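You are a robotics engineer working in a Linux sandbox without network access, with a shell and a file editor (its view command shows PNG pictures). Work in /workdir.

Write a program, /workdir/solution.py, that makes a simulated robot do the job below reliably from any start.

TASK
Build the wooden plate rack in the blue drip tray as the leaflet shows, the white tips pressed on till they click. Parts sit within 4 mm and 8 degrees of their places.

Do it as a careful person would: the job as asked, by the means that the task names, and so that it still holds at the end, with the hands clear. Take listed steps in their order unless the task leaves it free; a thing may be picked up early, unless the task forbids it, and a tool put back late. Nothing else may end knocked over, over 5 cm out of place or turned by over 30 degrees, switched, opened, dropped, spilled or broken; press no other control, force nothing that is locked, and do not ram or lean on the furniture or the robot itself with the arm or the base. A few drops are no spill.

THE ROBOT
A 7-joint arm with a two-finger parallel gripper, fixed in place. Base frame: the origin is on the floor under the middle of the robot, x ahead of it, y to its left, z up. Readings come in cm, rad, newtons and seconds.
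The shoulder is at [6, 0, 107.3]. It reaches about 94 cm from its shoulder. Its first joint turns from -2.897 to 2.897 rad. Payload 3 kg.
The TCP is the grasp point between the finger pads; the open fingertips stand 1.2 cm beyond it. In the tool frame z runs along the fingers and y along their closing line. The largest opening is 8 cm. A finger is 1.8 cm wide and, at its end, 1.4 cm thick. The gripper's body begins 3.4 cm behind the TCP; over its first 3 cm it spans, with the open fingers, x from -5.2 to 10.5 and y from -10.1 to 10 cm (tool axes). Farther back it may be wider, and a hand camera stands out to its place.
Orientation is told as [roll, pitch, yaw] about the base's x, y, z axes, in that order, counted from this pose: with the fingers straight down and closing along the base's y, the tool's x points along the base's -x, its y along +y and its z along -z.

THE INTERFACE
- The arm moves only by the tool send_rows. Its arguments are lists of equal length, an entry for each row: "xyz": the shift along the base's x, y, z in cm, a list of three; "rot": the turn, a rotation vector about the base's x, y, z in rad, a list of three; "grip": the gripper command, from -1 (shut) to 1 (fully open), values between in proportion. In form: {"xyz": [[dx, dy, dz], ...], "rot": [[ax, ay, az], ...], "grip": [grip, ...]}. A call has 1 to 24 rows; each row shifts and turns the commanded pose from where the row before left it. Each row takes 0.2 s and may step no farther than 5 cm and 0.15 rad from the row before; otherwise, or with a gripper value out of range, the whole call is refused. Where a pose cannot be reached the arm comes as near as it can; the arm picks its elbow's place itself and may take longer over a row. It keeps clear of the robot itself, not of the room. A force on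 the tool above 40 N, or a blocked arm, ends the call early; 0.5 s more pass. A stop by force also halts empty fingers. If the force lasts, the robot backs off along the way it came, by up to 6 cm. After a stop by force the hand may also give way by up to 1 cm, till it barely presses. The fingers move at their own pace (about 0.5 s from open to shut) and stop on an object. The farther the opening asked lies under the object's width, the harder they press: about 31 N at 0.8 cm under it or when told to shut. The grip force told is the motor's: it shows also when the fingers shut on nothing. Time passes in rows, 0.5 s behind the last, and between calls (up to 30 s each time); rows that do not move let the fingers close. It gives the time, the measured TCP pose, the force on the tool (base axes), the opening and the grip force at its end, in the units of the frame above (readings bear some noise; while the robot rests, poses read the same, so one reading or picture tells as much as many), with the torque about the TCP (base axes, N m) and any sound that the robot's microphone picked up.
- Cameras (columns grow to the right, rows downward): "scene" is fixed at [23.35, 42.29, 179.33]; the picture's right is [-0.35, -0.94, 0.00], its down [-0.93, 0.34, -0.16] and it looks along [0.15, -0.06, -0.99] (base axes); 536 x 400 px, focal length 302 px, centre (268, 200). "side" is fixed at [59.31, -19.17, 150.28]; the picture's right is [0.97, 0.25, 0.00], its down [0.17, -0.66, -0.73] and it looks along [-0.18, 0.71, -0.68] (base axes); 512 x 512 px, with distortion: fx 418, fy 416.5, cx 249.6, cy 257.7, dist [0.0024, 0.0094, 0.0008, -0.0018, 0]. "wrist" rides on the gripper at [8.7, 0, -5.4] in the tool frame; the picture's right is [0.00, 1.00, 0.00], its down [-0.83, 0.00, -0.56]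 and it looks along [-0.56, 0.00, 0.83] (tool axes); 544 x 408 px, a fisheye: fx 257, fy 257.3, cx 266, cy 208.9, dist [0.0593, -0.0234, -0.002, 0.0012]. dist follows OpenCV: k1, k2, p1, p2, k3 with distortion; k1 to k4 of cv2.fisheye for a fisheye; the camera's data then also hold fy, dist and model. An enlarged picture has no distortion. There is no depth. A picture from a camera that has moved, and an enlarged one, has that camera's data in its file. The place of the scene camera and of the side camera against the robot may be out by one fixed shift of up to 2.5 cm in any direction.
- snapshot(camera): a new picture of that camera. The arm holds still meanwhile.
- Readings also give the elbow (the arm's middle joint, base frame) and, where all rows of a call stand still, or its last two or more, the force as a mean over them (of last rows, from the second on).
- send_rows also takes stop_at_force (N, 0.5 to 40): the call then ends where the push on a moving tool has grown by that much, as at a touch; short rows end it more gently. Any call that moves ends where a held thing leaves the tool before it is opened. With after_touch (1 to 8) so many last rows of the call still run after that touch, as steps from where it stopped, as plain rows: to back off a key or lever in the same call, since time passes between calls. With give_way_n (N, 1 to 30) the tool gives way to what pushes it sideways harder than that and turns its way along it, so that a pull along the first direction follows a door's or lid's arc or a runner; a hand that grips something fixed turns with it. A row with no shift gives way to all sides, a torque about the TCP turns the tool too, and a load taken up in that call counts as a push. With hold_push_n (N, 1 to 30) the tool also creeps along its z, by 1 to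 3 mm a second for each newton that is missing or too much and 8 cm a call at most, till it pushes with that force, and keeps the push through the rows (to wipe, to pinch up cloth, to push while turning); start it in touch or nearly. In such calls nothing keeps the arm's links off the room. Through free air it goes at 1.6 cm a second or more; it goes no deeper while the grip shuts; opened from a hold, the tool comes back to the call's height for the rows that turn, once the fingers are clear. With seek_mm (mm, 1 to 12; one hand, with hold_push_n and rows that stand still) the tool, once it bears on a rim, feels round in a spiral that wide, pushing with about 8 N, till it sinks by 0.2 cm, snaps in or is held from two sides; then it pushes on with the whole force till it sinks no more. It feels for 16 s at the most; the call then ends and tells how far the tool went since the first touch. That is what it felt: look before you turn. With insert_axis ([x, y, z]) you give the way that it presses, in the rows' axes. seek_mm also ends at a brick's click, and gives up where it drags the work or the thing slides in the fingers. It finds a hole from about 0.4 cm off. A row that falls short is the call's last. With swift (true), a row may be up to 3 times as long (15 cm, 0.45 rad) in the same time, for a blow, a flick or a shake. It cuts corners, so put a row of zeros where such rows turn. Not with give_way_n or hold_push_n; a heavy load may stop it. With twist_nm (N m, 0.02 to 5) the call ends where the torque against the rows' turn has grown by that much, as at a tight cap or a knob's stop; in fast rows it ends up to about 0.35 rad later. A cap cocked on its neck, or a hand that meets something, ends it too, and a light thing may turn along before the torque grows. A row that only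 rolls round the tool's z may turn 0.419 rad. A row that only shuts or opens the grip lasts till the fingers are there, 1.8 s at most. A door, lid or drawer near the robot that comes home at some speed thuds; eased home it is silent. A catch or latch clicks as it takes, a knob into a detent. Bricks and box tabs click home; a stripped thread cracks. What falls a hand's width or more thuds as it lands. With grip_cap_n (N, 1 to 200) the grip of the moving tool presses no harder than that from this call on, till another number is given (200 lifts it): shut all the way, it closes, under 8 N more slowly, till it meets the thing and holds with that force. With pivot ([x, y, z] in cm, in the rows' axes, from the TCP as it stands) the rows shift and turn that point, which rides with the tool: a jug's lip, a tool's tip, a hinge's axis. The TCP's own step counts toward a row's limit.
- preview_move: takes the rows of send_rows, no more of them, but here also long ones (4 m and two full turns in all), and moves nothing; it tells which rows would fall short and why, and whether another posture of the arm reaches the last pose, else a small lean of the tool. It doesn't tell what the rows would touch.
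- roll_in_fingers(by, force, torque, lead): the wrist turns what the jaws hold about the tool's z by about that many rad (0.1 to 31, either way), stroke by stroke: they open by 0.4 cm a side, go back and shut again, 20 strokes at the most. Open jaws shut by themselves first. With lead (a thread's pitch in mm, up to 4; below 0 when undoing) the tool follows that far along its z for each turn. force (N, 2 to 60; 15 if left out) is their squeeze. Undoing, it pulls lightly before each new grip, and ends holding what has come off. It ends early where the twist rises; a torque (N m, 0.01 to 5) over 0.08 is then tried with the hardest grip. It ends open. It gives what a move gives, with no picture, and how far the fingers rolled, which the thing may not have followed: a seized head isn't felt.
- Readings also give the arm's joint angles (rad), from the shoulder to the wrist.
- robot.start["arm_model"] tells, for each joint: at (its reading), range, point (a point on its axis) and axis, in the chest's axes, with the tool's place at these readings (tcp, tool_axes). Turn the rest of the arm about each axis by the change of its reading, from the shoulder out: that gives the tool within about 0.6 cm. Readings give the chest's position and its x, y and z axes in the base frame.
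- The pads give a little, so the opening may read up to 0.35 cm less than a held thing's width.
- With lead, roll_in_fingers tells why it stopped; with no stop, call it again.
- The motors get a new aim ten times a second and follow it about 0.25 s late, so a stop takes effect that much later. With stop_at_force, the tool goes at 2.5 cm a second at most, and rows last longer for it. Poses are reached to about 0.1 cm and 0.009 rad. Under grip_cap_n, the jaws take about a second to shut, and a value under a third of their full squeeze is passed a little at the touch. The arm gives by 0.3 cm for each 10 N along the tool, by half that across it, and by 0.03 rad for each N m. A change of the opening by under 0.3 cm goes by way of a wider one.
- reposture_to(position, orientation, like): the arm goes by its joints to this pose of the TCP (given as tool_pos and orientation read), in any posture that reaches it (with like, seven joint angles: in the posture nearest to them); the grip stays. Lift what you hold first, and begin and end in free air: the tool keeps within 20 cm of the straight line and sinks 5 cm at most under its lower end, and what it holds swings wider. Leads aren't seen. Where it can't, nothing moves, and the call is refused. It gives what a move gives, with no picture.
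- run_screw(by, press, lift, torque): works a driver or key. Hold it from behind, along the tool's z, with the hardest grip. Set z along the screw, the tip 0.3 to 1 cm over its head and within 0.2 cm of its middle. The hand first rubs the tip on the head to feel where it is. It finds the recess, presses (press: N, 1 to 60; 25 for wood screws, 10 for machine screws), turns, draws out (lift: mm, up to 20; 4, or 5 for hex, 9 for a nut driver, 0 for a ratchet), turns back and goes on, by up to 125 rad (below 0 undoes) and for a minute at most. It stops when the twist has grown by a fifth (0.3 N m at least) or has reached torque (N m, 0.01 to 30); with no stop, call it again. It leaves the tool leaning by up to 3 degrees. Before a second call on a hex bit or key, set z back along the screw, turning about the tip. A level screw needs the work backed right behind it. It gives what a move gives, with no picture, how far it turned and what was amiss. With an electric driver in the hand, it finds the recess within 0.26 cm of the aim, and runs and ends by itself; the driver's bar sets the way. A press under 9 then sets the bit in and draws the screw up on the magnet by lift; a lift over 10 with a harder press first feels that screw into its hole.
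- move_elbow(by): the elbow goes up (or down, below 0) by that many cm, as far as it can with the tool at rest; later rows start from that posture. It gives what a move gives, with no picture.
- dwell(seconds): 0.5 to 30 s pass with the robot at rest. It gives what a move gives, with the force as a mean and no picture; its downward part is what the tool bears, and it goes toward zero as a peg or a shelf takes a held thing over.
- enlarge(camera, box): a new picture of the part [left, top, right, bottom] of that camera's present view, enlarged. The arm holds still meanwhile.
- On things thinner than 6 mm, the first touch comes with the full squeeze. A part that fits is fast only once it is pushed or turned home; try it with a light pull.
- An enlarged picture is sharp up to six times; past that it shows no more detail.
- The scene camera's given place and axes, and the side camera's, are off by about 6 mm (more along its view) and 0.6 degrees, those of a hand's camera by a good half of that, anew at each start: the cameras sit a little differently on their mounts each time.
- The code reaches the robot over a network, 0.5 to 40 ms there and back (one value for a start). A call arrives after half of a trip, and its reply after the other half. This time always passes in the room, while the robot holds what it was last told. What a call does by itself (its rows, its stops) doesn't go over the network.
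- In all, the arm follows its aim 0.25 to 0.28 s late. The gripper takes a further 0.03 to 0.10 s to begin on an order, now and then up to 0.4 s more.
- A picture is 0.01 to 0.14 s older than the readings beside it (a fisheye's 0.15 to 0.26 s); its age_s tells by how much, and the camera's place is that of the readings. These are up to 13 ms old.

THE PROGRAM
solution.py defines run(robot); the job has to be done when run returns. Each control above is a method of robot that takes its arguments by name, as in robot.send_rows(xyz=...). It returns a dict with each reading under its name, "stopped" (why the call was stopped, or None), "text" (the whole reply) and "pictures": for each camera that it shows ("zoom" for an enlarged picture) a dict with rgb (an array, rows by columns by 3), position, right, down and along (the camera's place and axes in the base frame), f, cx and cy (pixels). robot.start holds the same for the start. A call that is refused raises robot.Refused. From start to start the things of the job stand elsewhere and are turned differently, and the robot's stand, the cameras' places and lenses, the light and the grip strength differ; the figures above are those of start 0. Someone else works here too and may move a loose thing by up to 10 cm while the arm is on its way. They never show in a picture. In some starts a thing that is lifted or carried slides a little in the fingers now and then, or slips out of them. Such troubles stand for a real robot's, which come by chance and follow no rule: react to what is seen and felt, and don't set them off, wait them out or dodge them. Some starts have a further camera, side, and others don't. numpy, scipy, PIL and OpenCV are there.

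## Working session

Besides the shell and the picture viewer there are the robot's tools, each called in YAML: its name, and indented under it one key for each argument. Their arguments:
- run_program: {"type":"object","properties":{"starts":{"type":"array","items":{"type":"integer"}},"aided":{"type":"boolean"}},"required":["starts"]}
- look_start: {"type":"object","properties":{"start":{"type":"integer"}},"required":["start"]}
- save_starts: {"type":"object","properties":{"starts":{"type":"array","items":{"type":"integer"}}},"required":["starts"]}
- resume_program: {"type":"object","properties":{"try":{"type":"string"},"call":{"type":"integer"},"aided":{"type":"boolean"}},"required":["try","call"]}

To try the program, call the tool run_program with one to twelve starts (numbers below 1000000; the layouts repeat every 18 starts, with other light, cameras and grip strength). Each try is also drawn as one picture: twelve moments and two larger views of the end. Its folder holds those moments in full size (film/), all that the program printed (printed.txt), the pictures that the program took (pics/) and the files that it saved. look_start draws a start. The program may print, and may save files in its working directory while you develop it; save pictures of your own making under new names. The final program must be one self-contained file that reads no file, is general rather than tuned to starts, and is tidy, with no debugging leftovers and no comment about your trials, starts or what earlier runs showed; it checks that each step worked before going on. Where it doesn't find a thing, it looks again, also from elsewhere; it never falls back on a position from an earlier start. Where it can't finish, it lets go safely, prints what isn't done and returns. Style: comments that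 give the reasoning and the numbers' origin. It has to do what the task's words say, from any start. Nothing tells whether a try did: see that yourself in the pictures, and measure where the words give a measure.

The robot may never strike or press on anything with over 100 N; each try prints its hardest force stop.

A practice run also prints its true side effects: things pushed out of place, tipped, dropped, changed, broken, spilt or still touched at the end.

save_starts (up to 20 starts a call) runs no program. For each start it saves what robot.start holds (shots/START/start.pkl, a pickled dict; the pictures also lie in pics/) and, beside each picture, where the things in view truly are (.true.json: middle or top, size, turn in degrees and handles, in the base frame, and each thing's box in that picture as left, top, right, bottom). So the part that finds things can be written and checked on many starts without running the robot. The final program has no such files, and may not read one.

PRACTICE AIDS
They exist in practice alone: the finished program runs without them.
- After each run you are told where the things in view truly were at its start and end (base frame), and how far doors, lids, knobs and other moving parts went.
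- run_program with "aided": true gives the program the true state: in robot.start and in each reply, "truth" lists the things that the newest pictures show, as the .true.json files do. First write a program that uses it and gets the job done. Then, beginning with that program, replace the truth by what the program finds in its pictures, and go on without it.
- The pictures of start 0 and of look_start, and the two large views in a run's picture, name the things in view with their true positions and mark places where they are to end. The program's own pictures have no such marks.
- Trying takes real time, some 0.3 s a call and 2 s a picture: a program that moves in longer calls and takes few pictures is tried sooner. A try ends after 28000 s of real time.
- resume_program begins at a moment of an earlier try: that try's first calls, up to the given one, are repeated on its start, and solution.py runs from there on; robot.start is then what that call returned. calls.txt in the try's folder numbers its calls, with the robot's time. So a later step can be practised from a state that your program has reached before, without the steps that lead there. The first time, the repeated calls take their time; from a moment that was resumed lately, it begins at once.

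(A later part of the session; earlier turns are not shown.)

```bash
cd /workdir && cat src/h_eyes.py
```

```text
# ---------------------------------------------------------------------------------------------
# What is where

# The share of a model's edge points that lie on an edge is 0.4 to 0.9 where the thing is, and
# under 0.25 on other things. A find's merit is that share times its pattern's likeness.
MATCH = 0.33
MERIT = dict.fromkeys(PATTERNS, 0.2) | {"cup": 0.15, "tray": 0.12, "tip": 0.1}
LOOSE = ("stand", "rail", "foot", "cup", "tip")


def matches(thing, share, count):
    """The cup has the bench's colour, so less of its outline shows."""
    return count >= 12 and share >= (0.23 if thing.kind == "cup" else MATCH)


class Scene:
    """The things on the bench, as far as the hand camera has shown them."""

    def __init__(self, robot, arm):
        self.robot, self.arm = robot, arm
        self.mount = Mount(arm.pose, robot.start["pictures"]["wrist"])
        self.things, self.lost = [], []
        self.tray = self.ring = self.bench = None
        self.surveys = 0

    def all(self, *kinds):
        return [t for t in self.things if t.kind in kinds]

    def snapshot(self):
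        picture = self.robot.snapshot(camera="wrist")["pictures"]["wrist"]
        return View(picture, self.mount, self.arm.pose.p, self.arm.width)

    def enlarge(self, points):
        """An enlarged picture of the square round these points."""
        whole = self.robot.start["pictures"]["wrist"]
        size = np.array(whole["rgb"].shape[1::-1])
        pixels = np.clip(to_pixels(whole, (self.arm.pose * self.mount.true).local(points)), 0, size)
        half = np.clip(np.ptp(pixels, axis=0).max() / 2, 45, size[1] / 2)
        middle = np.clip((pixels.min(0) + pixels.max(0)) / 2, half, size - half)
        corners = [int(v) for v in (*(middle - half), *(middle + half))]
        picture = self.robot.enlarge(camera="wrist", box=corners)["pictures"]["zoom"]
        return View(picture, self.mount, self.arm.pose.p, self.arm.width)

    def station(self, target, height, tilt=0.3, twist=0.0):
        """The hand's pose from which the camera, this high over the target, looks at it."""
        pose = hand_pose((0, 0, 0), self.arm.bearing(target) + twist, tilt)
        camera = pose * self.mount.true
        pose = pose.shifted(target + camera.R[:, 2] * height / camera.R[2, 2] - camera.p)
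        while (self.arm.slack(pose) < 3 or not self.clears_leaflet(pose)) and self.arm.radius(pose.p) > 40:
            pose = pose.shifted(-self.arm.outward(pose.p))
        return pose

    def clears_leaflet(self, hand):
        """The leaflet is the one thing that is too tall to pass over."""
        arm = self.arm
        solids = sum(hand_solids(arm.opening), [])
        if arm.held:
            load = arm.seat(corners_of(arm.held.solids))
            solids.append(box(*np.stack([load.min(0), load.max(0)], 1).ravel()))
        return all(distance_to(hand.local(t.points()[::3]), solid) > 1.0
                   for t in self.all("leaflet") for solid in solids)

    def fly(self, goal, by_way_of=None):
        """Goes to rest at a pose that is high over all things, as the present one or by_way_of is."""
        arm = self.arm
        stops = arm.detour(by_way_of or arm.pose, goal, self.clears_leaflet)
        # The arm follows 0.25 s late and so cuts corners: it is to be clear before it turns off.
        stops = [by_way_of] + stops if by_way_of else stops[1:]
        if not arm.move(*stops, rest=3):
            raise Trouble(f"the arm was stopped on its way ({arm.reply['stopped']})")

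    def view_from(self, pose):
        self.fly(pose)
        return self.snapshot()

    def sight_tray(self):
        """The tray's rough pose: from the first pictures, else by looking round."""
        arm, pictures = self.arm, self.robot.start["pictures"]
        # As a first guess, the bench is some 30 cm under the hand.
        level = flat(*arm.shoulder[:2], arm.pose.p[2] - 31)
        views = [View(pictures["wrist"], self.mount, arm.pose.p, arm.width), View(pictures["scene"])]
        sightings = sorted(filter(None, (rough_tray(v, level, 110) for v in views)), key=lambda s: -s[0])
        aims = [s[1].p for s in sightings] + [
            (level * flat(0, 0, 0, arm.bearing(arm.pose.p) + turn))((70, 0, 0)) for turn in (0, -0.7, -1.4, 0.7)]
        for aim in aims:
            view = self.view_from(self.station(aim, 42))
            seen = rough_tray(view, flat(*aim), 50)
            if seen and seen[0] > 0.3:
                if np.linalg.norm(seen[1].p - aim) > 8:
                    view = self.view_from(self.station(seen[1].p, 42))
                    seen = rough_tray(view, flat(*seen[1].p), 40) or seen
                pose = seen[1]
                return view, pose * flat(0, 0, 0, np.pi * (pose.R[:, 1] @ arm.outward(pose.p) < 0))
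        raise Trouble("the tray is not to be seen")

    def fit_tray(self, rough, views):
        """Fits the tray, and roughly the camera's mount, to views from all round."""
        # The sight lines to the tray's middle meet at about its true height.
        across, aims, turns = [0.01 * np.eye(3)], [0.01 * (rough.p + UP)], [0.0]
        for view in views:
            seen = rough_tray(view, flat(*rough.p), 30)
            if seen and seen[0] > 0.4:
                way = unit(seen[1].p + UP - view.camera.p)
                across.append(np.eye(3) - np.outer(way, way))
                aims.append(across[-1] @ view.camera.p)
                turns.append(wrap(2 * (seen[1].yaw - rough.yaw)) / 2)
        start = flat(*np.linalg.solve(sum(across), sum(aims)) - UP, rough.yaw + np.median(turns))
        results = []
        for rise in (0.0, -1.5, 1.5, -3.0, 3.0):
            tray, self.mount.true = Thing("tray", start.raised(rise)), self.mount.told
            for mount, widths in ((None, (1.2, 0.9, 0.6)), (self.mount, (0.6, 0.4)), (self.mount, (0.25, 0.15, 0.08))):
                share = fit([Freedom([tray], tray.pose, (1, 1, 1, 0, 0, 0.05))], views, [], mount, widths)[tray][0]
            results.append((share, tray, self.mount.true))
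        share, tray, self.mount.true = max(results, key=lambda result: result[0])
        note("tray", [(r[0], r[1].pose.p[2]) for r in results], self.mount.error())
        if share < 0.5:
            raise Trouble("the tray's outline does not fit")
        return tray

    def survey(self):
        """Finds the bench's height, calibrates the camera and finds all parts."""
        self.mount.true, self.mount.doubt = self.mount.told, 0.45
        first, rough = self.sight_tray()
        aside = (0, 4, -4)[self.surveys % 3]  # after a failed survey it looks from elsewhere
        self.surveys += 1
        views = [first] + [self.view_from(self.station(rough((x, aside - 2, 0)), 38)) for x in (-28, 28)]
        views += [self.view_from(self.station(rough((aside, -12, 1)), 30, tilt, twist))
                  for twist, tilt in ((-1.5, 0.45), (1.5, 0.45), (3.0, 0.1))]
        tray = self.tray = self.fit_tray(rough, views)
        self.mount.doubt = 0.2
        rings = [Thing("ring", tray.pose * flat(0, 0, 0, turn) * flat(0, RING_Y, 0)) for turn in (0, np.pi)]
        shares = [locate(on_bench(ring, 0.05, 0), views, [tray])[0] for ring in rings]
        tray.pose = tray.pose * flat(0, 0, 0, np.pi * np.argmax(shares))
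        self.ring = Thing("ring", tray.pose * flat(0, RING_Y, 0), tray)
        self.things, self.bench = [tray, self.ring], Bench(tray, views)

        for kind in ("leaflet", "stand", "stand", "rail", "rail", "foot", "foot", "cup"):
            self.add(kind, views)
        self.calibrate()
        for thing, shift in itertools.product(self.all("tray", "leaflet", *LOOSE), (0.6, 0.15)):
            self.measure(thing, views, shift)
        self.fill_stands(views)
        for foot in self.all("foot"):
            scan_along(foot, views, self.things)
        self.bench.map(views, self.things)
        for _ in range(2):
            self.add("tip", views)

    def add(self, kind, views):
        """Finds one more thing of a kind; if need be in further pictures, which join the views."""
        refuted = []
        for x, y in ((None, None), (-32, 10), (32, 10), (-22, -18), (22, -18), (0, 5)):
            if x is not None:
                views.append(self.view_from(self.station(self.tray.pose((x, y, 0)), 36, 0.15)))
            for _ in range(3):
                thing, merit = find(kind, self.bench, views, self.things + refuted)
                note("find", kind, merit)
                if merit < MERIT[kind]:
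                    break
                if kind != "tip" or self.confirm(thing):
                    return self.things.append(thing)
                refuted.append(thing)
        if kind != "leaflet":
            raise Trouble(f"a {kind} is not to be seen")

    def confirm(self, thing):
        """Measures a small thing in a close-up. False if it is something else."""
        self.fly(self.station(thing.pose.p, 28, 0.25))
        view = self.enlarge(thing.pose([(x, y, 1) for x in (-2.5, 2.5) for y in (-2.5, 2.5)]))
        share, count = self.measure(thing, [view], 0.3)
        note("confirm", thing.kind, thing.pose.p, share, count)
        return share > 0.48 and count >= 12

    def calibrate(self):
        """Fits the camera's mount to close-ups of a rail's holes, taken from four sides."""
        rails = self.all("rail")
        aim = min((r.pose.p for r in rails), key=lambda p: np.linalg.norm(p - self.tray.pose.p))
        near = aim + [(x, y, 2) for x in (-10, 10) for y in (-10, 10)]
        views = []
        for twist, tilt in ((3.0, 0.1), (1.5, 0.45), (0.0, 0.0), (-1.5, 0.45)):
            self.fly(self.station(aim, 27, tilt, twist))
            views.append(self.enlarge(near))
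        level = Freedom(rails + [self.tray], self.tray.pose, (0, 0, 0.5, 0, 0, 0))
        each = [on_bench(t, 0.5, 0.03) for t in rails] + [on_bench(self.tray, 0.5, 0.03, [self.ring])]
        scores = fit([level] + each, views, self.things, self.mount, (0.2, 0.12, 0.08, 0.04, 0.03, 0.03))
        if max(scores[rail][0] for rail in rails) < 0.45:
            raise Trouble("the hand camera's calibration does not fit")
        self.bench.top = self.tray.pose.p[2]
        for thing in self.things:
            thing.pose = thing.pose.raised(self.bench.top - thing.pose.p[2])
        self.bench.chart.frame.p[2] = self.bench.top

    def fill_stands(self, views):
        """Notes the rods in the stands' holes. The two darkest are the pegs."""
        rods = [Thing("dowel", stand.pose * flat(*hole), stand)
                for stand in self.all("stand") for hole in HOLES["stand"]]
        shades = [brightness_along(rod, views, rods, np.arange(4, 8.2, 0.5))[0] for rod in rods]
        for rank, k in enumerate(np.argsort(shades)):
            self.things.append(Thing("peg" if rank < 2 else "dowel", rods[k].pose, rods[k].home))
            rods[k].settle_on(None)

    def measure(self, thing, views, shift=0.15):
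        """Fits a standing thing's pose near where it was. If it does not match, it keeps the old one."""
        old = thing.pose
        # The tray's own outline is soft; its ring and the parts in it have sharper edges.
        helpers = [t for t in thing.family() if thing is self.tray and t.kind in ("ring", "foot", "rail")]
        share, count = locate(on_bench(thing, shift, 0.6 * shift / thing.size, helpers), views, self.things)
        if not matches(thing, share, count):
            thing.move_to(old)
        return share, count

    def measure_well(self, thing, views):
        """measure, with a wider search too: a narrow one can lock on a shadow beside an edge."""
        near, pose = self.measure(thing, views, 0.1), thing.pose
        wide = self.measure(thing, views, 0.28)
        if wide[0] > near[0] + 0.05 and wide[1] >= 30:
            return wide
        thing.move_to(pose)
        return near

    def measure_rod(self, rod, views):
        """measure for a rod in a hole. If that matches poorly, it may lean: by 0.16 rad at most, in a stand."""
        start = rod.pose
        straight, pose = self.measure(rod, views, 0.1), rod.pose
        if straight[0] < 0.55:
            rod.move_to(start)
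            freedom = Freedom(rod.family(), Pose(start(UP)), (0.05, 0.05, 0, 0.08, 0.08, 0))
            leaning = locate(freedom, views, self.things)
            note("lean", straight[0], leaning, rod.pose.R[:2, 2])
            if leaning[0] > straight[0] + 0.08 and matches(rod, *leaning):
                return leaning
            rod.move_to(pose)
        return straight

    def follow(self, thing, views):
        """Finds a loose thing anew within 13 cm of where it was. True if it is found."""
        kind, old = thing.kind, thing.pose
        others = [t for t in self.things if t not in thing.family()]
        half = 13 + PATTERNS[kind][3]
        chart = Chart(flat(*old.p[:2], self.bench.top), half, half, 0.4 if kind == "tray" else 0.2)
        best = MERIT[kind], None
        for likeness, pose in candidates(kind, chart, views, self.bench, others, 12):
            if likeness <= best[0] or np.linalg.norm((pose.p - old.p)[:2]) > 13:
                continue
            # The patterns are the same turned half round, so the nearer way is taken.
            thing.move_to(pose * flat(0, 0, 0, np.pi * (pose.R[:, 0] @ old.R[:, 0] < 0)))
            share, count = self.measure(thing, views, 0.6 if kind == "tray" else 0.25)
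            if matches(thing, share, count) and likeness * share > best[0]:
                best = likeness * share, thing.pose
        thing.move_to(best[1] or old)
        if best[1] and kind in BARS:
            scan_along(thing, views, self.things)
            self.measure(thing, views)
        return bool(best[1])

    def refresh(self, view):
        """Checks the loose things that the view shows well. Returns those that were moved or are gone."""
        changed = []
        for thing in [t for t in self.all("tray", *LOOSE) if t.home is None and t is not self.arm.held]:
            ray = thing.pose(thing.middle) - view.camera.p
            if thing.quarters or np.linalg.norm(ray) > 42 or not view.shows(thing.corners()).any():
                continue
            old = thing.pose
            share, count = self.measure(thing, [view], 0.1)
            whole = count > 0.55 * len(thing.edges(old.local(view.camera.p))[0])
            if matches(thing, share, count) or not whole:
                thing.move_to(old)  # measuring is left to a look that is aimed at the thing
            else:
                self.follow(thing, [view])
                changed.append(thing)
        return changed

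    # ----- lost parts

    def lose(self, part):
        part.settle_on(None)
        self.things.remove(part)
        self.lost.append(part)

    def free_holes(self, *kinds):
        """Each hole in these kinds of things that holds no rod, as (host, place in the host)."""
        return [(host, hole) for host in self.all(*kinds) for hole in HOLES[host.kind]
                if all(np.linalg.norm(rod.pose.p - host.pose(hole)) > 1 for rod in self.all(*RODS))]

    def resting_poses(self, part, views, middle):
        """Where a fallen part's pattern shows round a point. Yields (likeness, quarters, is level, pose)."""
        kind, half = part.kind, 16 + PATTERNS[part.kind][3]
        sides = {"foot": (0, 1, 3), "rail": (0, 1, 2, 3), "dowel": (1,), "peg": (1,)}.get(kind, (0,))
        ends = [flat(0, 0, 0, turn) for turn in ((0, np.pi) if kind == "peg" else (0,))]
        sizes = np.abs(rolled(kind, sides[0]).R @ part.solids[0][1])
        known = [t for t in self.things if kind != "dowel" or t.kind != "stand"]
        # It lies on the bench or on a stand, or has come down with one end on something.
        for rise in (0.0, 0.7, 1.4, 2.1, STAND_H) if kind in RODS + BARS else (0.0,):
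            chart = Chart(flat(*middle[:2], self.bench.top + rise), half, half, 0.2)
            level = rise in (0, STAND_H)
            lean = np.eye(3)[sizes[:2].argmin()] * np.arcsin(rise / sizes.max())
            for likeness, ground in candidates(kind, chart, views, self.bench, known, 3 if kind in BARS else 6):
                ground = ground.raised(TRAY_FLOOR * (rise == 0 and self.in_tray(ground.p)))
                for side, end, sign in itertools.product(sides, ends, (0,) if level else (-1, 1)):
                    yield likeness, side, level, ground * end * Pose(R=rot(sign * lean)) * rolled(kind, side)

    def in_tray(self, point):
        return (np.abs(self.tray.pose.local(point)[:2]) < (15, 10)).all()

    def settle(self, part, views, level):
        """Fits a fallen part closely. A level one may turn out to lean, if that matches clearly better."""
        if part.kind in BARS:
            scan_along(part, views, self.things)
        match, pose = locate(on_bench(part, 0.15, 0.01), views, self.things), part.pose
        if part.kind not in RODS + BARS:
            return match
        axis, turn = pose.R[:, part.solids[0][1].argmax()], 0.4 / part.size
        freedom = Freedom([part], flat(*part.centre, np.arctan2(axis[1], axis[0])), (0.1, 0.2, 0.5, 0, turn, 0))
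        locate(freedom, views, self.things)
        if part.kind in RODS:  # it may bridge two things; wide windows let both of its ends find their height
            freedom = Freedom([part], freedom.frame, (0.4, 0.4, 0.8, 0, 0.2, 0.05))
            fit([freedom], views, self.things, widths=(0.5, 0.3, 0.15, 0.08))
        spread = (0.2, 0.2, 0.2, 0.1 * (part.kind in BARS), turn / 4, turn / 2)
        free = locate(Freedom([part], freedom.frame, spread), views, self.things)
        if free[0] - 0.08 > match[0] - 0.08 * (not level) and part.corners()[:, 2].min() > self.bench.top - 0.25:
            return free[0] - 0.08, free[1]
        part.pose = pose
        return match[0] - 0.08 * (not level), match[1]

    def guesses(self, part, views, middle):
        """Fits the part in turn to each way in which it may have come to rest. Yields the match and its home."""
        if part.kind in RODS:
            seats = self.free_holes(*HOLES)
        else:
            seats = [(peg, SHOULDER) for peg in self.all("peg") if part.kind == "tip" and not peg.riders]
        for host, seat in seats:
            part.pose = host.pose * flat(*seat)
            yield (self.measure_rod if part.kind in RODS else self.measure_well)(part, views), host
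            if host.kind == "stand":  # it may also stand loose beside the hole
                part.pose = host.pose * flat(*seat[:2], STAND_H)
                locate(on_bench(part, 1.2, 0), views, self.things)
                yield locate(on_bench(part, 0.1, 0), views, self.things), host
        best = {}  # for each side that may be up, level and leaning: the merit and the pose
        for likeness, side, level, pose in self.resting_poses(part, views, middle):
            merit = best.get((side, level), (0.1,))[0]
            if likeness > merit:
                part.pose = pose
                share, _ = locate(on_bench(part, 0.3, 0.25 / part.size), views, self.things)
                if likeness * share > merit:
                    best[side, level] = likeness * share, part.pose
        for (_, level), (merit, part.pose) in best.items():
            note("  start", _, level, merit, part.centre)
            if merit > 0.7 * max(merit for merit, _ in best.values()):
                yield self.settle(part, views, level), self.tray if self.in_tray(part.centre) else None

    def seek(self, part, views, middle):
        """Sets a lost part to where these views of the bench round a point show it. True if they do."""
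        last, best = part.pose, (5.0, None, None)
        for (share, count), home in self.guesses(part, views, middle):
            note("guess", share, count, part.quarters, part.centre, part.pose.R[2])
            # Each edge point that matches speaks for a guess, and each that doesn't against it.
            evidence = (share - 0.4) * count
            if evidence > best[0] and share > 0.45 and count >= 40:
                best = evidence, part.pose, home
        part.pose = best[1] or last
        part.settle_on(best[2])
        return bool(best[1])
```

```bash
cd /workdir && cat src/i_hands.py
```

```text
# ---------------------------------------------------------------------------------------------
# Picking and placing

class Place:
    """Where a part is to go: at a spot on its hosts, or in the base frame if it has none.

    A host is a thing, or another place and so the part in that. depth is how far the part sinks in.
    """

    def __init__(self, name, kind, under, spot, depth=0.0, quarters=0):
        self.name, self.kind, self.under, self.spot, self.depth = name, kind, under, spot, depth
        self.rest = rolled(kind, quarters) if quarters else Pose()
        self.part = None

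    @property
    def hosts(self):
        return [host.part if isinstance(host, Place) else host for host in self.under]

    def pose(self):
        if len(self.hosts) == 2:  # a rail goes from pin to pin
            left, right = (host.pose(self.spot) for host in self.hosts)
            return flat(*(left + right) / 2, np.arctan2(*(right - left)[1::-1]))
        return (self.hosts[0].pose if self.hosts else Pose()) * flat(*self.spot) * self.rest


def least_turn(a, b):
    """The least turn that takes the direction a to b."""
    axis = np.cross(a, b)
    return rot(unit(axis) * np.arctan2(np.linalg.norm(axis), a @ b))


GIVE = 0.03  # cm along the tool for each N, from the data sheet


class Hands:
    """Takes parts and puts them down, by sight and by touch."""

    def __init__(self, robot):
        self.robot = robot
        self.arm = Arm(robot)
        self.scene = Scene(robot, self.arm)
        self.reserve = 0.25  # the room that a plan keeps for a grip that comes out a little off

    def site(self, part, pose, things=None, reserve=None):
        reserve = self.reserve if reserve is None else reserve
        return Site(self.arm, self.scene.bench, things or self.scene.things, part, pose, reserve)

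    def plan(self, part, *poses, limit=np.inf):
        """choose_grip for a part that is to be held at all these poses."""
        return choose_grip(part.kind, [(self.site(part, pose), pose) for pose in poses], limit)

    # ----- moving

    def hang(self, hand):
        """How far the hand, or what it holds, reaches under the TCP."""
        arm = self.arm
        points = corners_of(sum(hand_solids(arm.opening), []))
        swing = 0.0
        if arm.held:
            points = np.vstack([points, arm.seat(corners_of(arm.held.solids))])
            if arm.held.kind in BARS:  # held off its middle, it may dip at one end
                swing = np.clip(4 * (np.hypot(*arm.seat.inv().p[:2]) - 1), 0, 10)
        return swing - (points @ hand.R[2]).min()

    def above(self, hand):
        """The pose over this one at which the hand and its load pass over all things."""
        tops = [t.corners()[:, 2].max() for t in self.scene.things if t.kind != "leaflet" and t is not self.arm.held]
        top = max(tops + [self.scene.bench.top + STAND_FLOOR + PEG_H])
        return hand.raised(max(top + self.hang(hand) + 2.5 - hand.p[2], 0))

    def travel(self, goal):
        """Goes up, across and to rest over the goal."""
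        start = self.above(self.arm.pose)
        self.scene.fly(self.above(goal), start if start.p[2] > self.arm.pose.p[2] + 0.5 else None)

    def feel_down(self, goal, force, fine):
        """Goes to the goal and gives up at a touch; over the last `fine` cm at 1 cm a second."""
        arm = self.arm
        if fine and arm.pose.p[2] - goal.p[2] > fine + 0.3:
            if not arm.move(goal.raised(fine), step=0.5, stop_at_force=force):
                return False
        return arm.move(goal, step=0.2 if fine else 0.5, rest=1 if fine else 3, stop_at_force=force)

    def lower(self, goal, fine=0.0):
        """Goes down to the goal through what should be free air. False if it isn't."""
        # The jolt of starting can pass for a touch; a real one comes again at the same height.
        height = np.inf
        while not self.feel_down(goal, 5, fine):
            note("touch", goal.local(self.arm.pose.p), self.arm.reply["contact_force"])
            if self.arm.pose.p[2] > height - 0.3:
                return False
            height = self.arm.pose.p[2]
        return True

    # ----- picking

    def sight(self, part, view):
        """Measures a part that is to be picked. False if it isn't where it was."""
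        scene = self.scene
        if part.home and part.home.kind in ("stand", "tray"):
            scene.measure(part.home, [view])
        if part.kind in BARS:
            scan_along(part, [view], scene.things)
        if part.kind in RODS and not part.quarters:
            share, count = scene.measure_rod(part, [view])
        else:
            share, count = scene.measure(part, [view], 0.1 if part.home else 0.2)
        note("sight", part.kind, share, count)
        return matches(part, share, count)

    def reach_for(self, part, goal):
        """Brings the open hand over the part, for a grip that also serves at goal()."""
        arm, scene = self.arm, self.scene
        for _ in range(5):
            _, grip, hand, opening = self.plan(part, part.pose, goal())
            if grip is None:
                raise Cramped(f"there is no way to take the {part.kind}")
            before, arm.opening = part.pose, opening
            self.travel(hand)
            view = scene.snapshot()
            scene.refresh(view)
            seen, moved = self.sight(part, view), part.gone_from(before) > 1.5
            if seen and not moved:
                hand = part.pose * before.inv() * hand
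                if np.isfinite(self.site(part, part.pose, reserve=0).judge(hand, grip, part.pose)[0]):
                    return grip, hand
            elif not moved:
                self.look_for(part)
        if part.kind in RODS:
            raise Lost(part, "is not in its hole")
        raise Trouble(f"the {part.kind} does not stay in sight")

    def approach(self, part, goal):
        """Brings the fingers to the part. Returns the grip and the hand's pose for it."""
        arm = self.arm
        grip, hand = self.reach_for(part, goal)
        note("pick", part.kind, grip.pose.p, hand_angles(hand), arm.opening, arm.slack(hand), arm.twist(hand))
        near = hand.raised(part.corners()[:, 2].max() + 2.4 - hand.p[2])
        if not (arm.move(Pose((*near.p[:2], arm.pose.p[2]), near.R)) and self.lower(near)):
            raise Trouble(f"the hand touched something over the {part.kind}")
        # A last look from close by, since a loose thing may be moved at any time.
        before = part.pose
        if not self.sight(part, self.scene.snapshot()) or part.gone_from(before) > 0.8:
            raise Trouble(f"the {part.kind} is no longer where it was")
        note("near", before.local(part.pose.p), rotvec(before.R.T @ part.pose.R)[2])
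        near, hand = (part.pose * before.inv() * pose for pose in (near, hand))
        # Round a lying rod, the fingertips may just touch the bench.
        if not (arm.trim(near, 0.08) and (self.lower(hand, 0.6) or arm.pose.p[2] < hand.p[2] + 0.15)):
            raise Trouble(f"the hand touched something on its way to the {part.kind}")
        return grip, hand

    def pick(self, part, goal):
        arm = self.arm
        grip, hand = self.approach(part, goal)
        opening = arm.opening
        arm.grip(0.0)
        note("grip", arm.width, arm.reply["grasp_force"], arm.reply["contact_force"], hand.local(arm.pose.p))
        if abs(arm.width - grip.width + 0.1) > 0.35:
            arm.grip(opening)
            raise Trouble(f"the fingers did not close on the {part.kind}")
        part.pose = min(alike(part.kind, part.pose), key=lambda pose: np.abs((pose * grip.pose).R - hand.R).sum())
        if grip.span > grip.width:  # the fingers have squared it up
            square = np.cross(hand.R[:, 1], part.pose.R[:, 1])
            turn = least_turn(part.pose.R[:, 2], unit(square * (square @ part.pose.R[:, 2])))
            part.pose = Pose(part.centre, turn) * Pose(-part.centre) * part.pose
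        # The fingers have centred the part between them.
        seat = arm.pose.inv() * part.pose
        seat.p[1] = hand.local(part.pose.p)[1]
        part.settle_on(None)
        arm.hold(part, seat)

    def look_for(self, part):
        """Looks round for a part, or for what it stands in, that is not where it was."""
        scene, root = self.scene, part
        if part.quarters:
            raise Lost(part, "is not where it lay")
        while root.home:
            root = root.home
        self.travel(self.arm.pose)
        views = []
        for twist in (0.0, 1.2, -1.2):
            views.append(scene.view_from(scene.station(root.pose.p, 34, 0.2, twist)))
            if scene.follow(root, views):
                note("followed", root.kind, root.pose.p)
                return
        if root.kind in ("tray", "stand"):
            raise Trouble(f"the {root.kind} is not to be seen")
        raise Lost(root, "is not where it was")

    def look_round(self, point, thing=None):
        """Views of a point on the bench from three sides; enlarged, if they are to show one thing."""
        scene, views = self.scene, []
        self.travel(self.arm.pose)
        for twist in (-1.5, 0.0, 1.5):
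            scene.fly(scene.station(np.append(point[:2], scene.bench.top), 32, 0.35, twist))
            views.append(scene.enlarge(np.vstack([thing.corners() + 2, thing.corners() - 2])) if thing
                         else scene.snapshot())
        return views

    def recover(self, part):
        """Looks for a lost part: where it was last known, then all over the bench."""
        scene = self.scene
        self.arm.opening = 8.0  # wide open, the fingers hide the least
        for point in (part.centre, *scene.tray.pose([(0, -4, 0), (-28, -4, 0), (28, -4, 0)])):
            views = self.look_round(point)
            scene.refresh(views[1])  # the fall may have shifted something else
            if scene.seek(part, views, point) and scene.seek(part, self.look_round(part.centre, part), part.centre):
                if part.kind == "rail" and part.quarters % 2:
                    self.tell_flanks(part)
                note("recovered", part.kind, part.quarters, part.centre, part.pose.R[2])
                scene.lost.remove(part)
                scene.things.append(part)
                return
        part.settle_on(None)
        print(f"The lost {part.kind} is not to be seen.")

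    def tell_flanks(self, rail):
        """Finds out which way the holes of a rail on its side face. They show only from low down."""
        scene, middle = self.scene, rail.centre
        ways = rail.pose, Pose(middle, rot(UP * np.pi)) * Pose(-middle) * rail.pose
        near, far = sorted(ways, key=lambda pose: pose.R[:, 2] @ self.arm.outward(middle))
        twist = wrap(np.arctan2(*-near.R[1::-1, 2]) - self.arm.bearing(middle))
        view = scene.view_from(scene.station(middle, 26, 0.0, twist))
        shades = view.sample(view.project(near([(x, 0, RAIL_H) for x in np.linspace(-9, 9, 9)]))[None])[0, :, 0]
        note("flank", shades[1::2].mean() - shades[::2].mean())
        # From here, the holes are 0.5 darker than the wood between them; its figure gives under 0.05.
        rail.pose = near if shades[1::2].mean() - shades[::2].mean() > 0.15 else far

    def stroke(self, part, poses):
        """Presses the shut fingertips on a part with some 5 N, goes through the poses and finds the part anew."""
        arm, start = self.arm, poses[0]
        arm.opening = 0.0
        self.travel(start)
        if not (self.lower(start.raised(0.6)) and arm.trim(start.raised(0.6))):
            raise Trouble("the hand touched something over a fallen part")
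        self.feel_down(start.raised(-0.5), 2.5, 9)
        sink = arm.pose.p[2] - start.p[2] - 5 * GIVE
        note("stroke", sink)
        arm.move(start.raised(sink), rest=1)
        arm.move(*[pose.raised(sink) for pose in poses[1:]], step=0.4, rest=1, stop_at_force=20)
        self.scene.lose(part)
        self.recover(part)

    def straighten(self, rod, views):
        """Stands a rod of the rack upright if the views show that it leans in its hole. True if it did lean."""
        arm, upright, top = self.arm, rod.pose, rod.family()[-1]
        leans = matches(rod, *self.scene.measure_rod(rod, views)) and rod.gone_from(upright) > 0.4
        note("leans", leans, rod.gone_from(upright))
        try:
            if leans:
                _, hand = self.approach(top, lambda: top.pose)
                opening = arm.opening
                arm.grip(0.0)
                arm.move(upright * rod.pose.inv() * hand, step=0.2, rest=2, stop_at_force=10)
                arm.grip(opening)
        finally:
            rod.move_to(upright)
        return leans

    # ----- placing

    def check_seat(self, views):
        """Measures how the held part sits in the fingers: as gripped, slid down, or also turned.

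        True if one of these matches the pictures.
        """
        arm, part = self.arm, self.arm.held
        tool, results = views[-1].tool, []
        level = Pose(tool.p, tool.R @ rot((0, hand_angles(tool)[1], 0)).T)  # its z points down
        # One camera hardly tells depth, so a freer fit has to match clearly better to be believed.
        # Each way is (slide downward, spread of the fit, penalty).
        ways = [(0.0, (0.08, 0.03, 0.08, 0.005, 0.01, 0.01), 0.0),
                (0.0, (0.5, 0.03, 0.7, 0.005, 0.12, 0.01), 0.12)]
        slides = (0.35, 0.7, 1.05) + (-0.35, -0.7) * (part.kind in RODS)  # a rim can push a rod up
        ways += [(slide, (0.08, 0.03, 0.15, 0.005, 0.01, 0.01), 0.06) for slide in slides]
        if part.kind == "foot" and arm.width < 1:  # held by a pin, it can also turn about that
            ways.append((0.0, (0.1, 0.03, 0.5, 0.005, 0.04, 0.12), 0.09))
        if part.kind in RODS and abs(arm.seat.R[2, 2]) < 0.7:  # held across the pads' corners, it swings easily
            level.p = (tool * arm.seat)(UP * arm.seat.inv().p[2])
            ways.append((0.0, (0.05, 0.03, 0.05, 0.005, 0.14, 0.01), 0.03))
        for slide, spread, penalty in ways:
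            part.pose = (tool * arm.seat).raised(-slide)
            share, _ = locate(Freedom([part], level, spread), views, self.scene.things)
            results.append((share - penalty, tool.inv() * part.pose))
        share, seat = max(results, key=lambda result: result[0])
        note("seat", part.kind, [(r[0], r[1].p - arm.seat.p, rotvec(r[1].R @ arm.seat.R.T)[1]) for r in (results[0], (share, seat))], _)
        arm.hold(part, seat if share > MATCH else arm.seat)
        return share > MATCH

    def present_grip(self):
        grip = Grip((0, 0, 0), 0, 0, self.arm.width + 0.1)
        grip.pose = self.arm.seat.inv()
        return grip

    def hand_for(self, pose):
        """The best pose of the hand that puts the held part there, and the opening to let go with."""
        part = self.arm.held
        _, hand, opening = self.site(part, pose, reserve=0).best(self.present_grip(), pose)
        if hand is None:
            raise Trouble(f"the {part.kind} cannot be put down as it is held")
        return hand, opening

    def aim(self, pose):
        """The pose of the hand nearest to the present one that puts the held part there."""
        arm, part = self.arm, self.arm.held
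        now = arm.pose * arm.seat
        if part.kind in ROUND and not quarters_of(part.kind, pose):
            pose = Pose(pose.p, least_turn(now.R[:, 2], pose.R[:, 2]) @ now.R)
        else:
            pose = max(alike(part.kind, pose), key=lambda p: (p.R * now.R).sum())
        return pose * arm.seat.inv()

    def measure_hosts(self, place, views):
        """True if all that the part is to go into shows where it was."""
        old = [host.pose for host in place.hosts]  #!
        shares = [self.scene.measure_well(host, views) for host in place.hosts]
        note("host", [(h.kind, s, o.local(h.pose.p), rotvec(o.R.T @ h.pose.R)) for h, s, o in zip(place.hosts, shares, old)])
        return all(share >= MATCH or count < 12 for share, count in shares)

    def carry_to(self, place):
        """Brings the held part over its place, as that lies now. Returns the opening to let go with."""
        scene = self.scene
        for _ in range(4):
            before = place.pose()
            hand, opening = self.hand_for(before)
            self.travel(hand)
            view = scene.snapshot()
            scene.refresh(view)
            if np.linalg.norm(place.pose().p - before.p) > 1.0:
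                continue
            if place.hosts and place.hosts[0].home:  # each push shifts the light tray a little
                scene.measure(scene.tray, [view])
            if self.measure_hosts(place, [view]):
                return opening
            self.look_for(place.hosts[0])
        raise Trouble(f"the place of the {place.name} does not stay in sight")

    def line_up(self, place):
        """Measures part and place close together. Returns the hand's pose with the part seated."""
        arm, scene, part = self.arm, self.scene, self.arm.held
        # From 2 cm over the mouth, the camera sees past the part's lower end into it.
        over = self.aim(place.pose()).raised(place.depth + 2.0)
        if arm.pose.p[2] > over.p[2]:
            clear = arm.move(Pose((*over.p[:2], arm.pose.p[2]), over.R)) and self.lower(over)
        else:
            clear = arm.move(arm.pose.raised(over.p[2] - arm.pose.p[2]), over, step=1.0, rest=3)
        if not clear:
            raise Trouble(f"the {part.kind} touched something over its place")
        near = np.vstack([part.corners(), place.pose()([(x, y, 0) for x in (-2.5, 2.5) for y in (-2.5, 2.5)])])
        views = [scene.snapshot() if part.kind in BARS else scene.enlarge(near)]
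        if not self.check_seat(views) and place.depth:
            raise Trouble(f"the {part.kind} does not sit in the fingers as it should")
        if not self.measure_hosts(place, views):
            raise Trouble(f"the place of the {place.name} is not where it was")
        return self.aim(place.pose())

    def push(self, hand, force):
        """Lowers the part till it bears with this force. Returns how far it stays over its seat."""
        arm = self.arm
        self.feel_down(hand.raised(-0.7 - 2 * GIVE * force), force, 9)
        note("down", force, arm.pose.p - hand.p, arm.reply["contact_force"], rotvec(arm.pose.R @ hand.R.T))
        return arm.pose.p[2] - hand.p[2]

    def feel_round(self, radius):
        """Bears on the rim with some 7 N and goes round a small circle, so that the part drops in."""
        middle = self.arm.pose.raised(-7 * GIVE)
        circle = [middle.shifted(radius * np.array([np.cos(a), np.sin(a), 0])) for a in np.arange(11) * np.pi / 5]
        self.arm.move(*circle, middle, rest=1)

    def insert(self, hand, place, radius):
        """Sets the part into its place. True if it is home."""
        arm = self.arm
        mouth = hand.raised(place.depth + 0.4)
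        arm.move(mouth.raised(1.2))
        if self.lower(mouth):
            arm.trim(mouth, 0.06)
        note("mouth", mouth.local(arm.pose.p), rotvec(arm.pose.R @ mouth.R.T), arm.reply["contact_force"])
        if not place.depth:
            return abs(self.push(hand, 4)) < 0.6
        # A foot that misses its channel stands 0.4 high on a rib; the others stay higher still.
        home = 0.25 if place.kind == "foot" else 0.45
        arm.sounds = ""
        short = self.push(hand, 10)
        if short > home:
            self.feel_round(radius)
            short = self.push(hand, 14)
        if place.kind == "tip":
            for force in (16, 24, 34):
                if "snap" not in arm.sounds and short > -0.9:
                    short = self.push(hand, force)
            return "snap" in arm.sounds
        return -0.8 < short < home  # deeper than that, it has gone past its place

    def put(self, place):
        """Puts the held part at the place and lets go."""
        arm, part = self.arm, self.arm.held
        opening = self.carry_to(place)
        if not any(self.insert(self.line_up(place), place, radius) for radius in (0.12, 0.2, 0.3)):
            raise Trouble(f"the {place.name} did not go in")
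        pose = self.aim(place.pose()) * arm.seat
        if arm.reply["contact_force"][2] > 5:
            arm.move(arm.pose.raised(GIVE * arm.reply["contact_force"][2]))
        arm.hold(None)
        arm.grip(opening)
        part.pose = pose
        part.settle_on(place.hosts[0] if place.hosts else None)
        self.travel(arm.pose)
```

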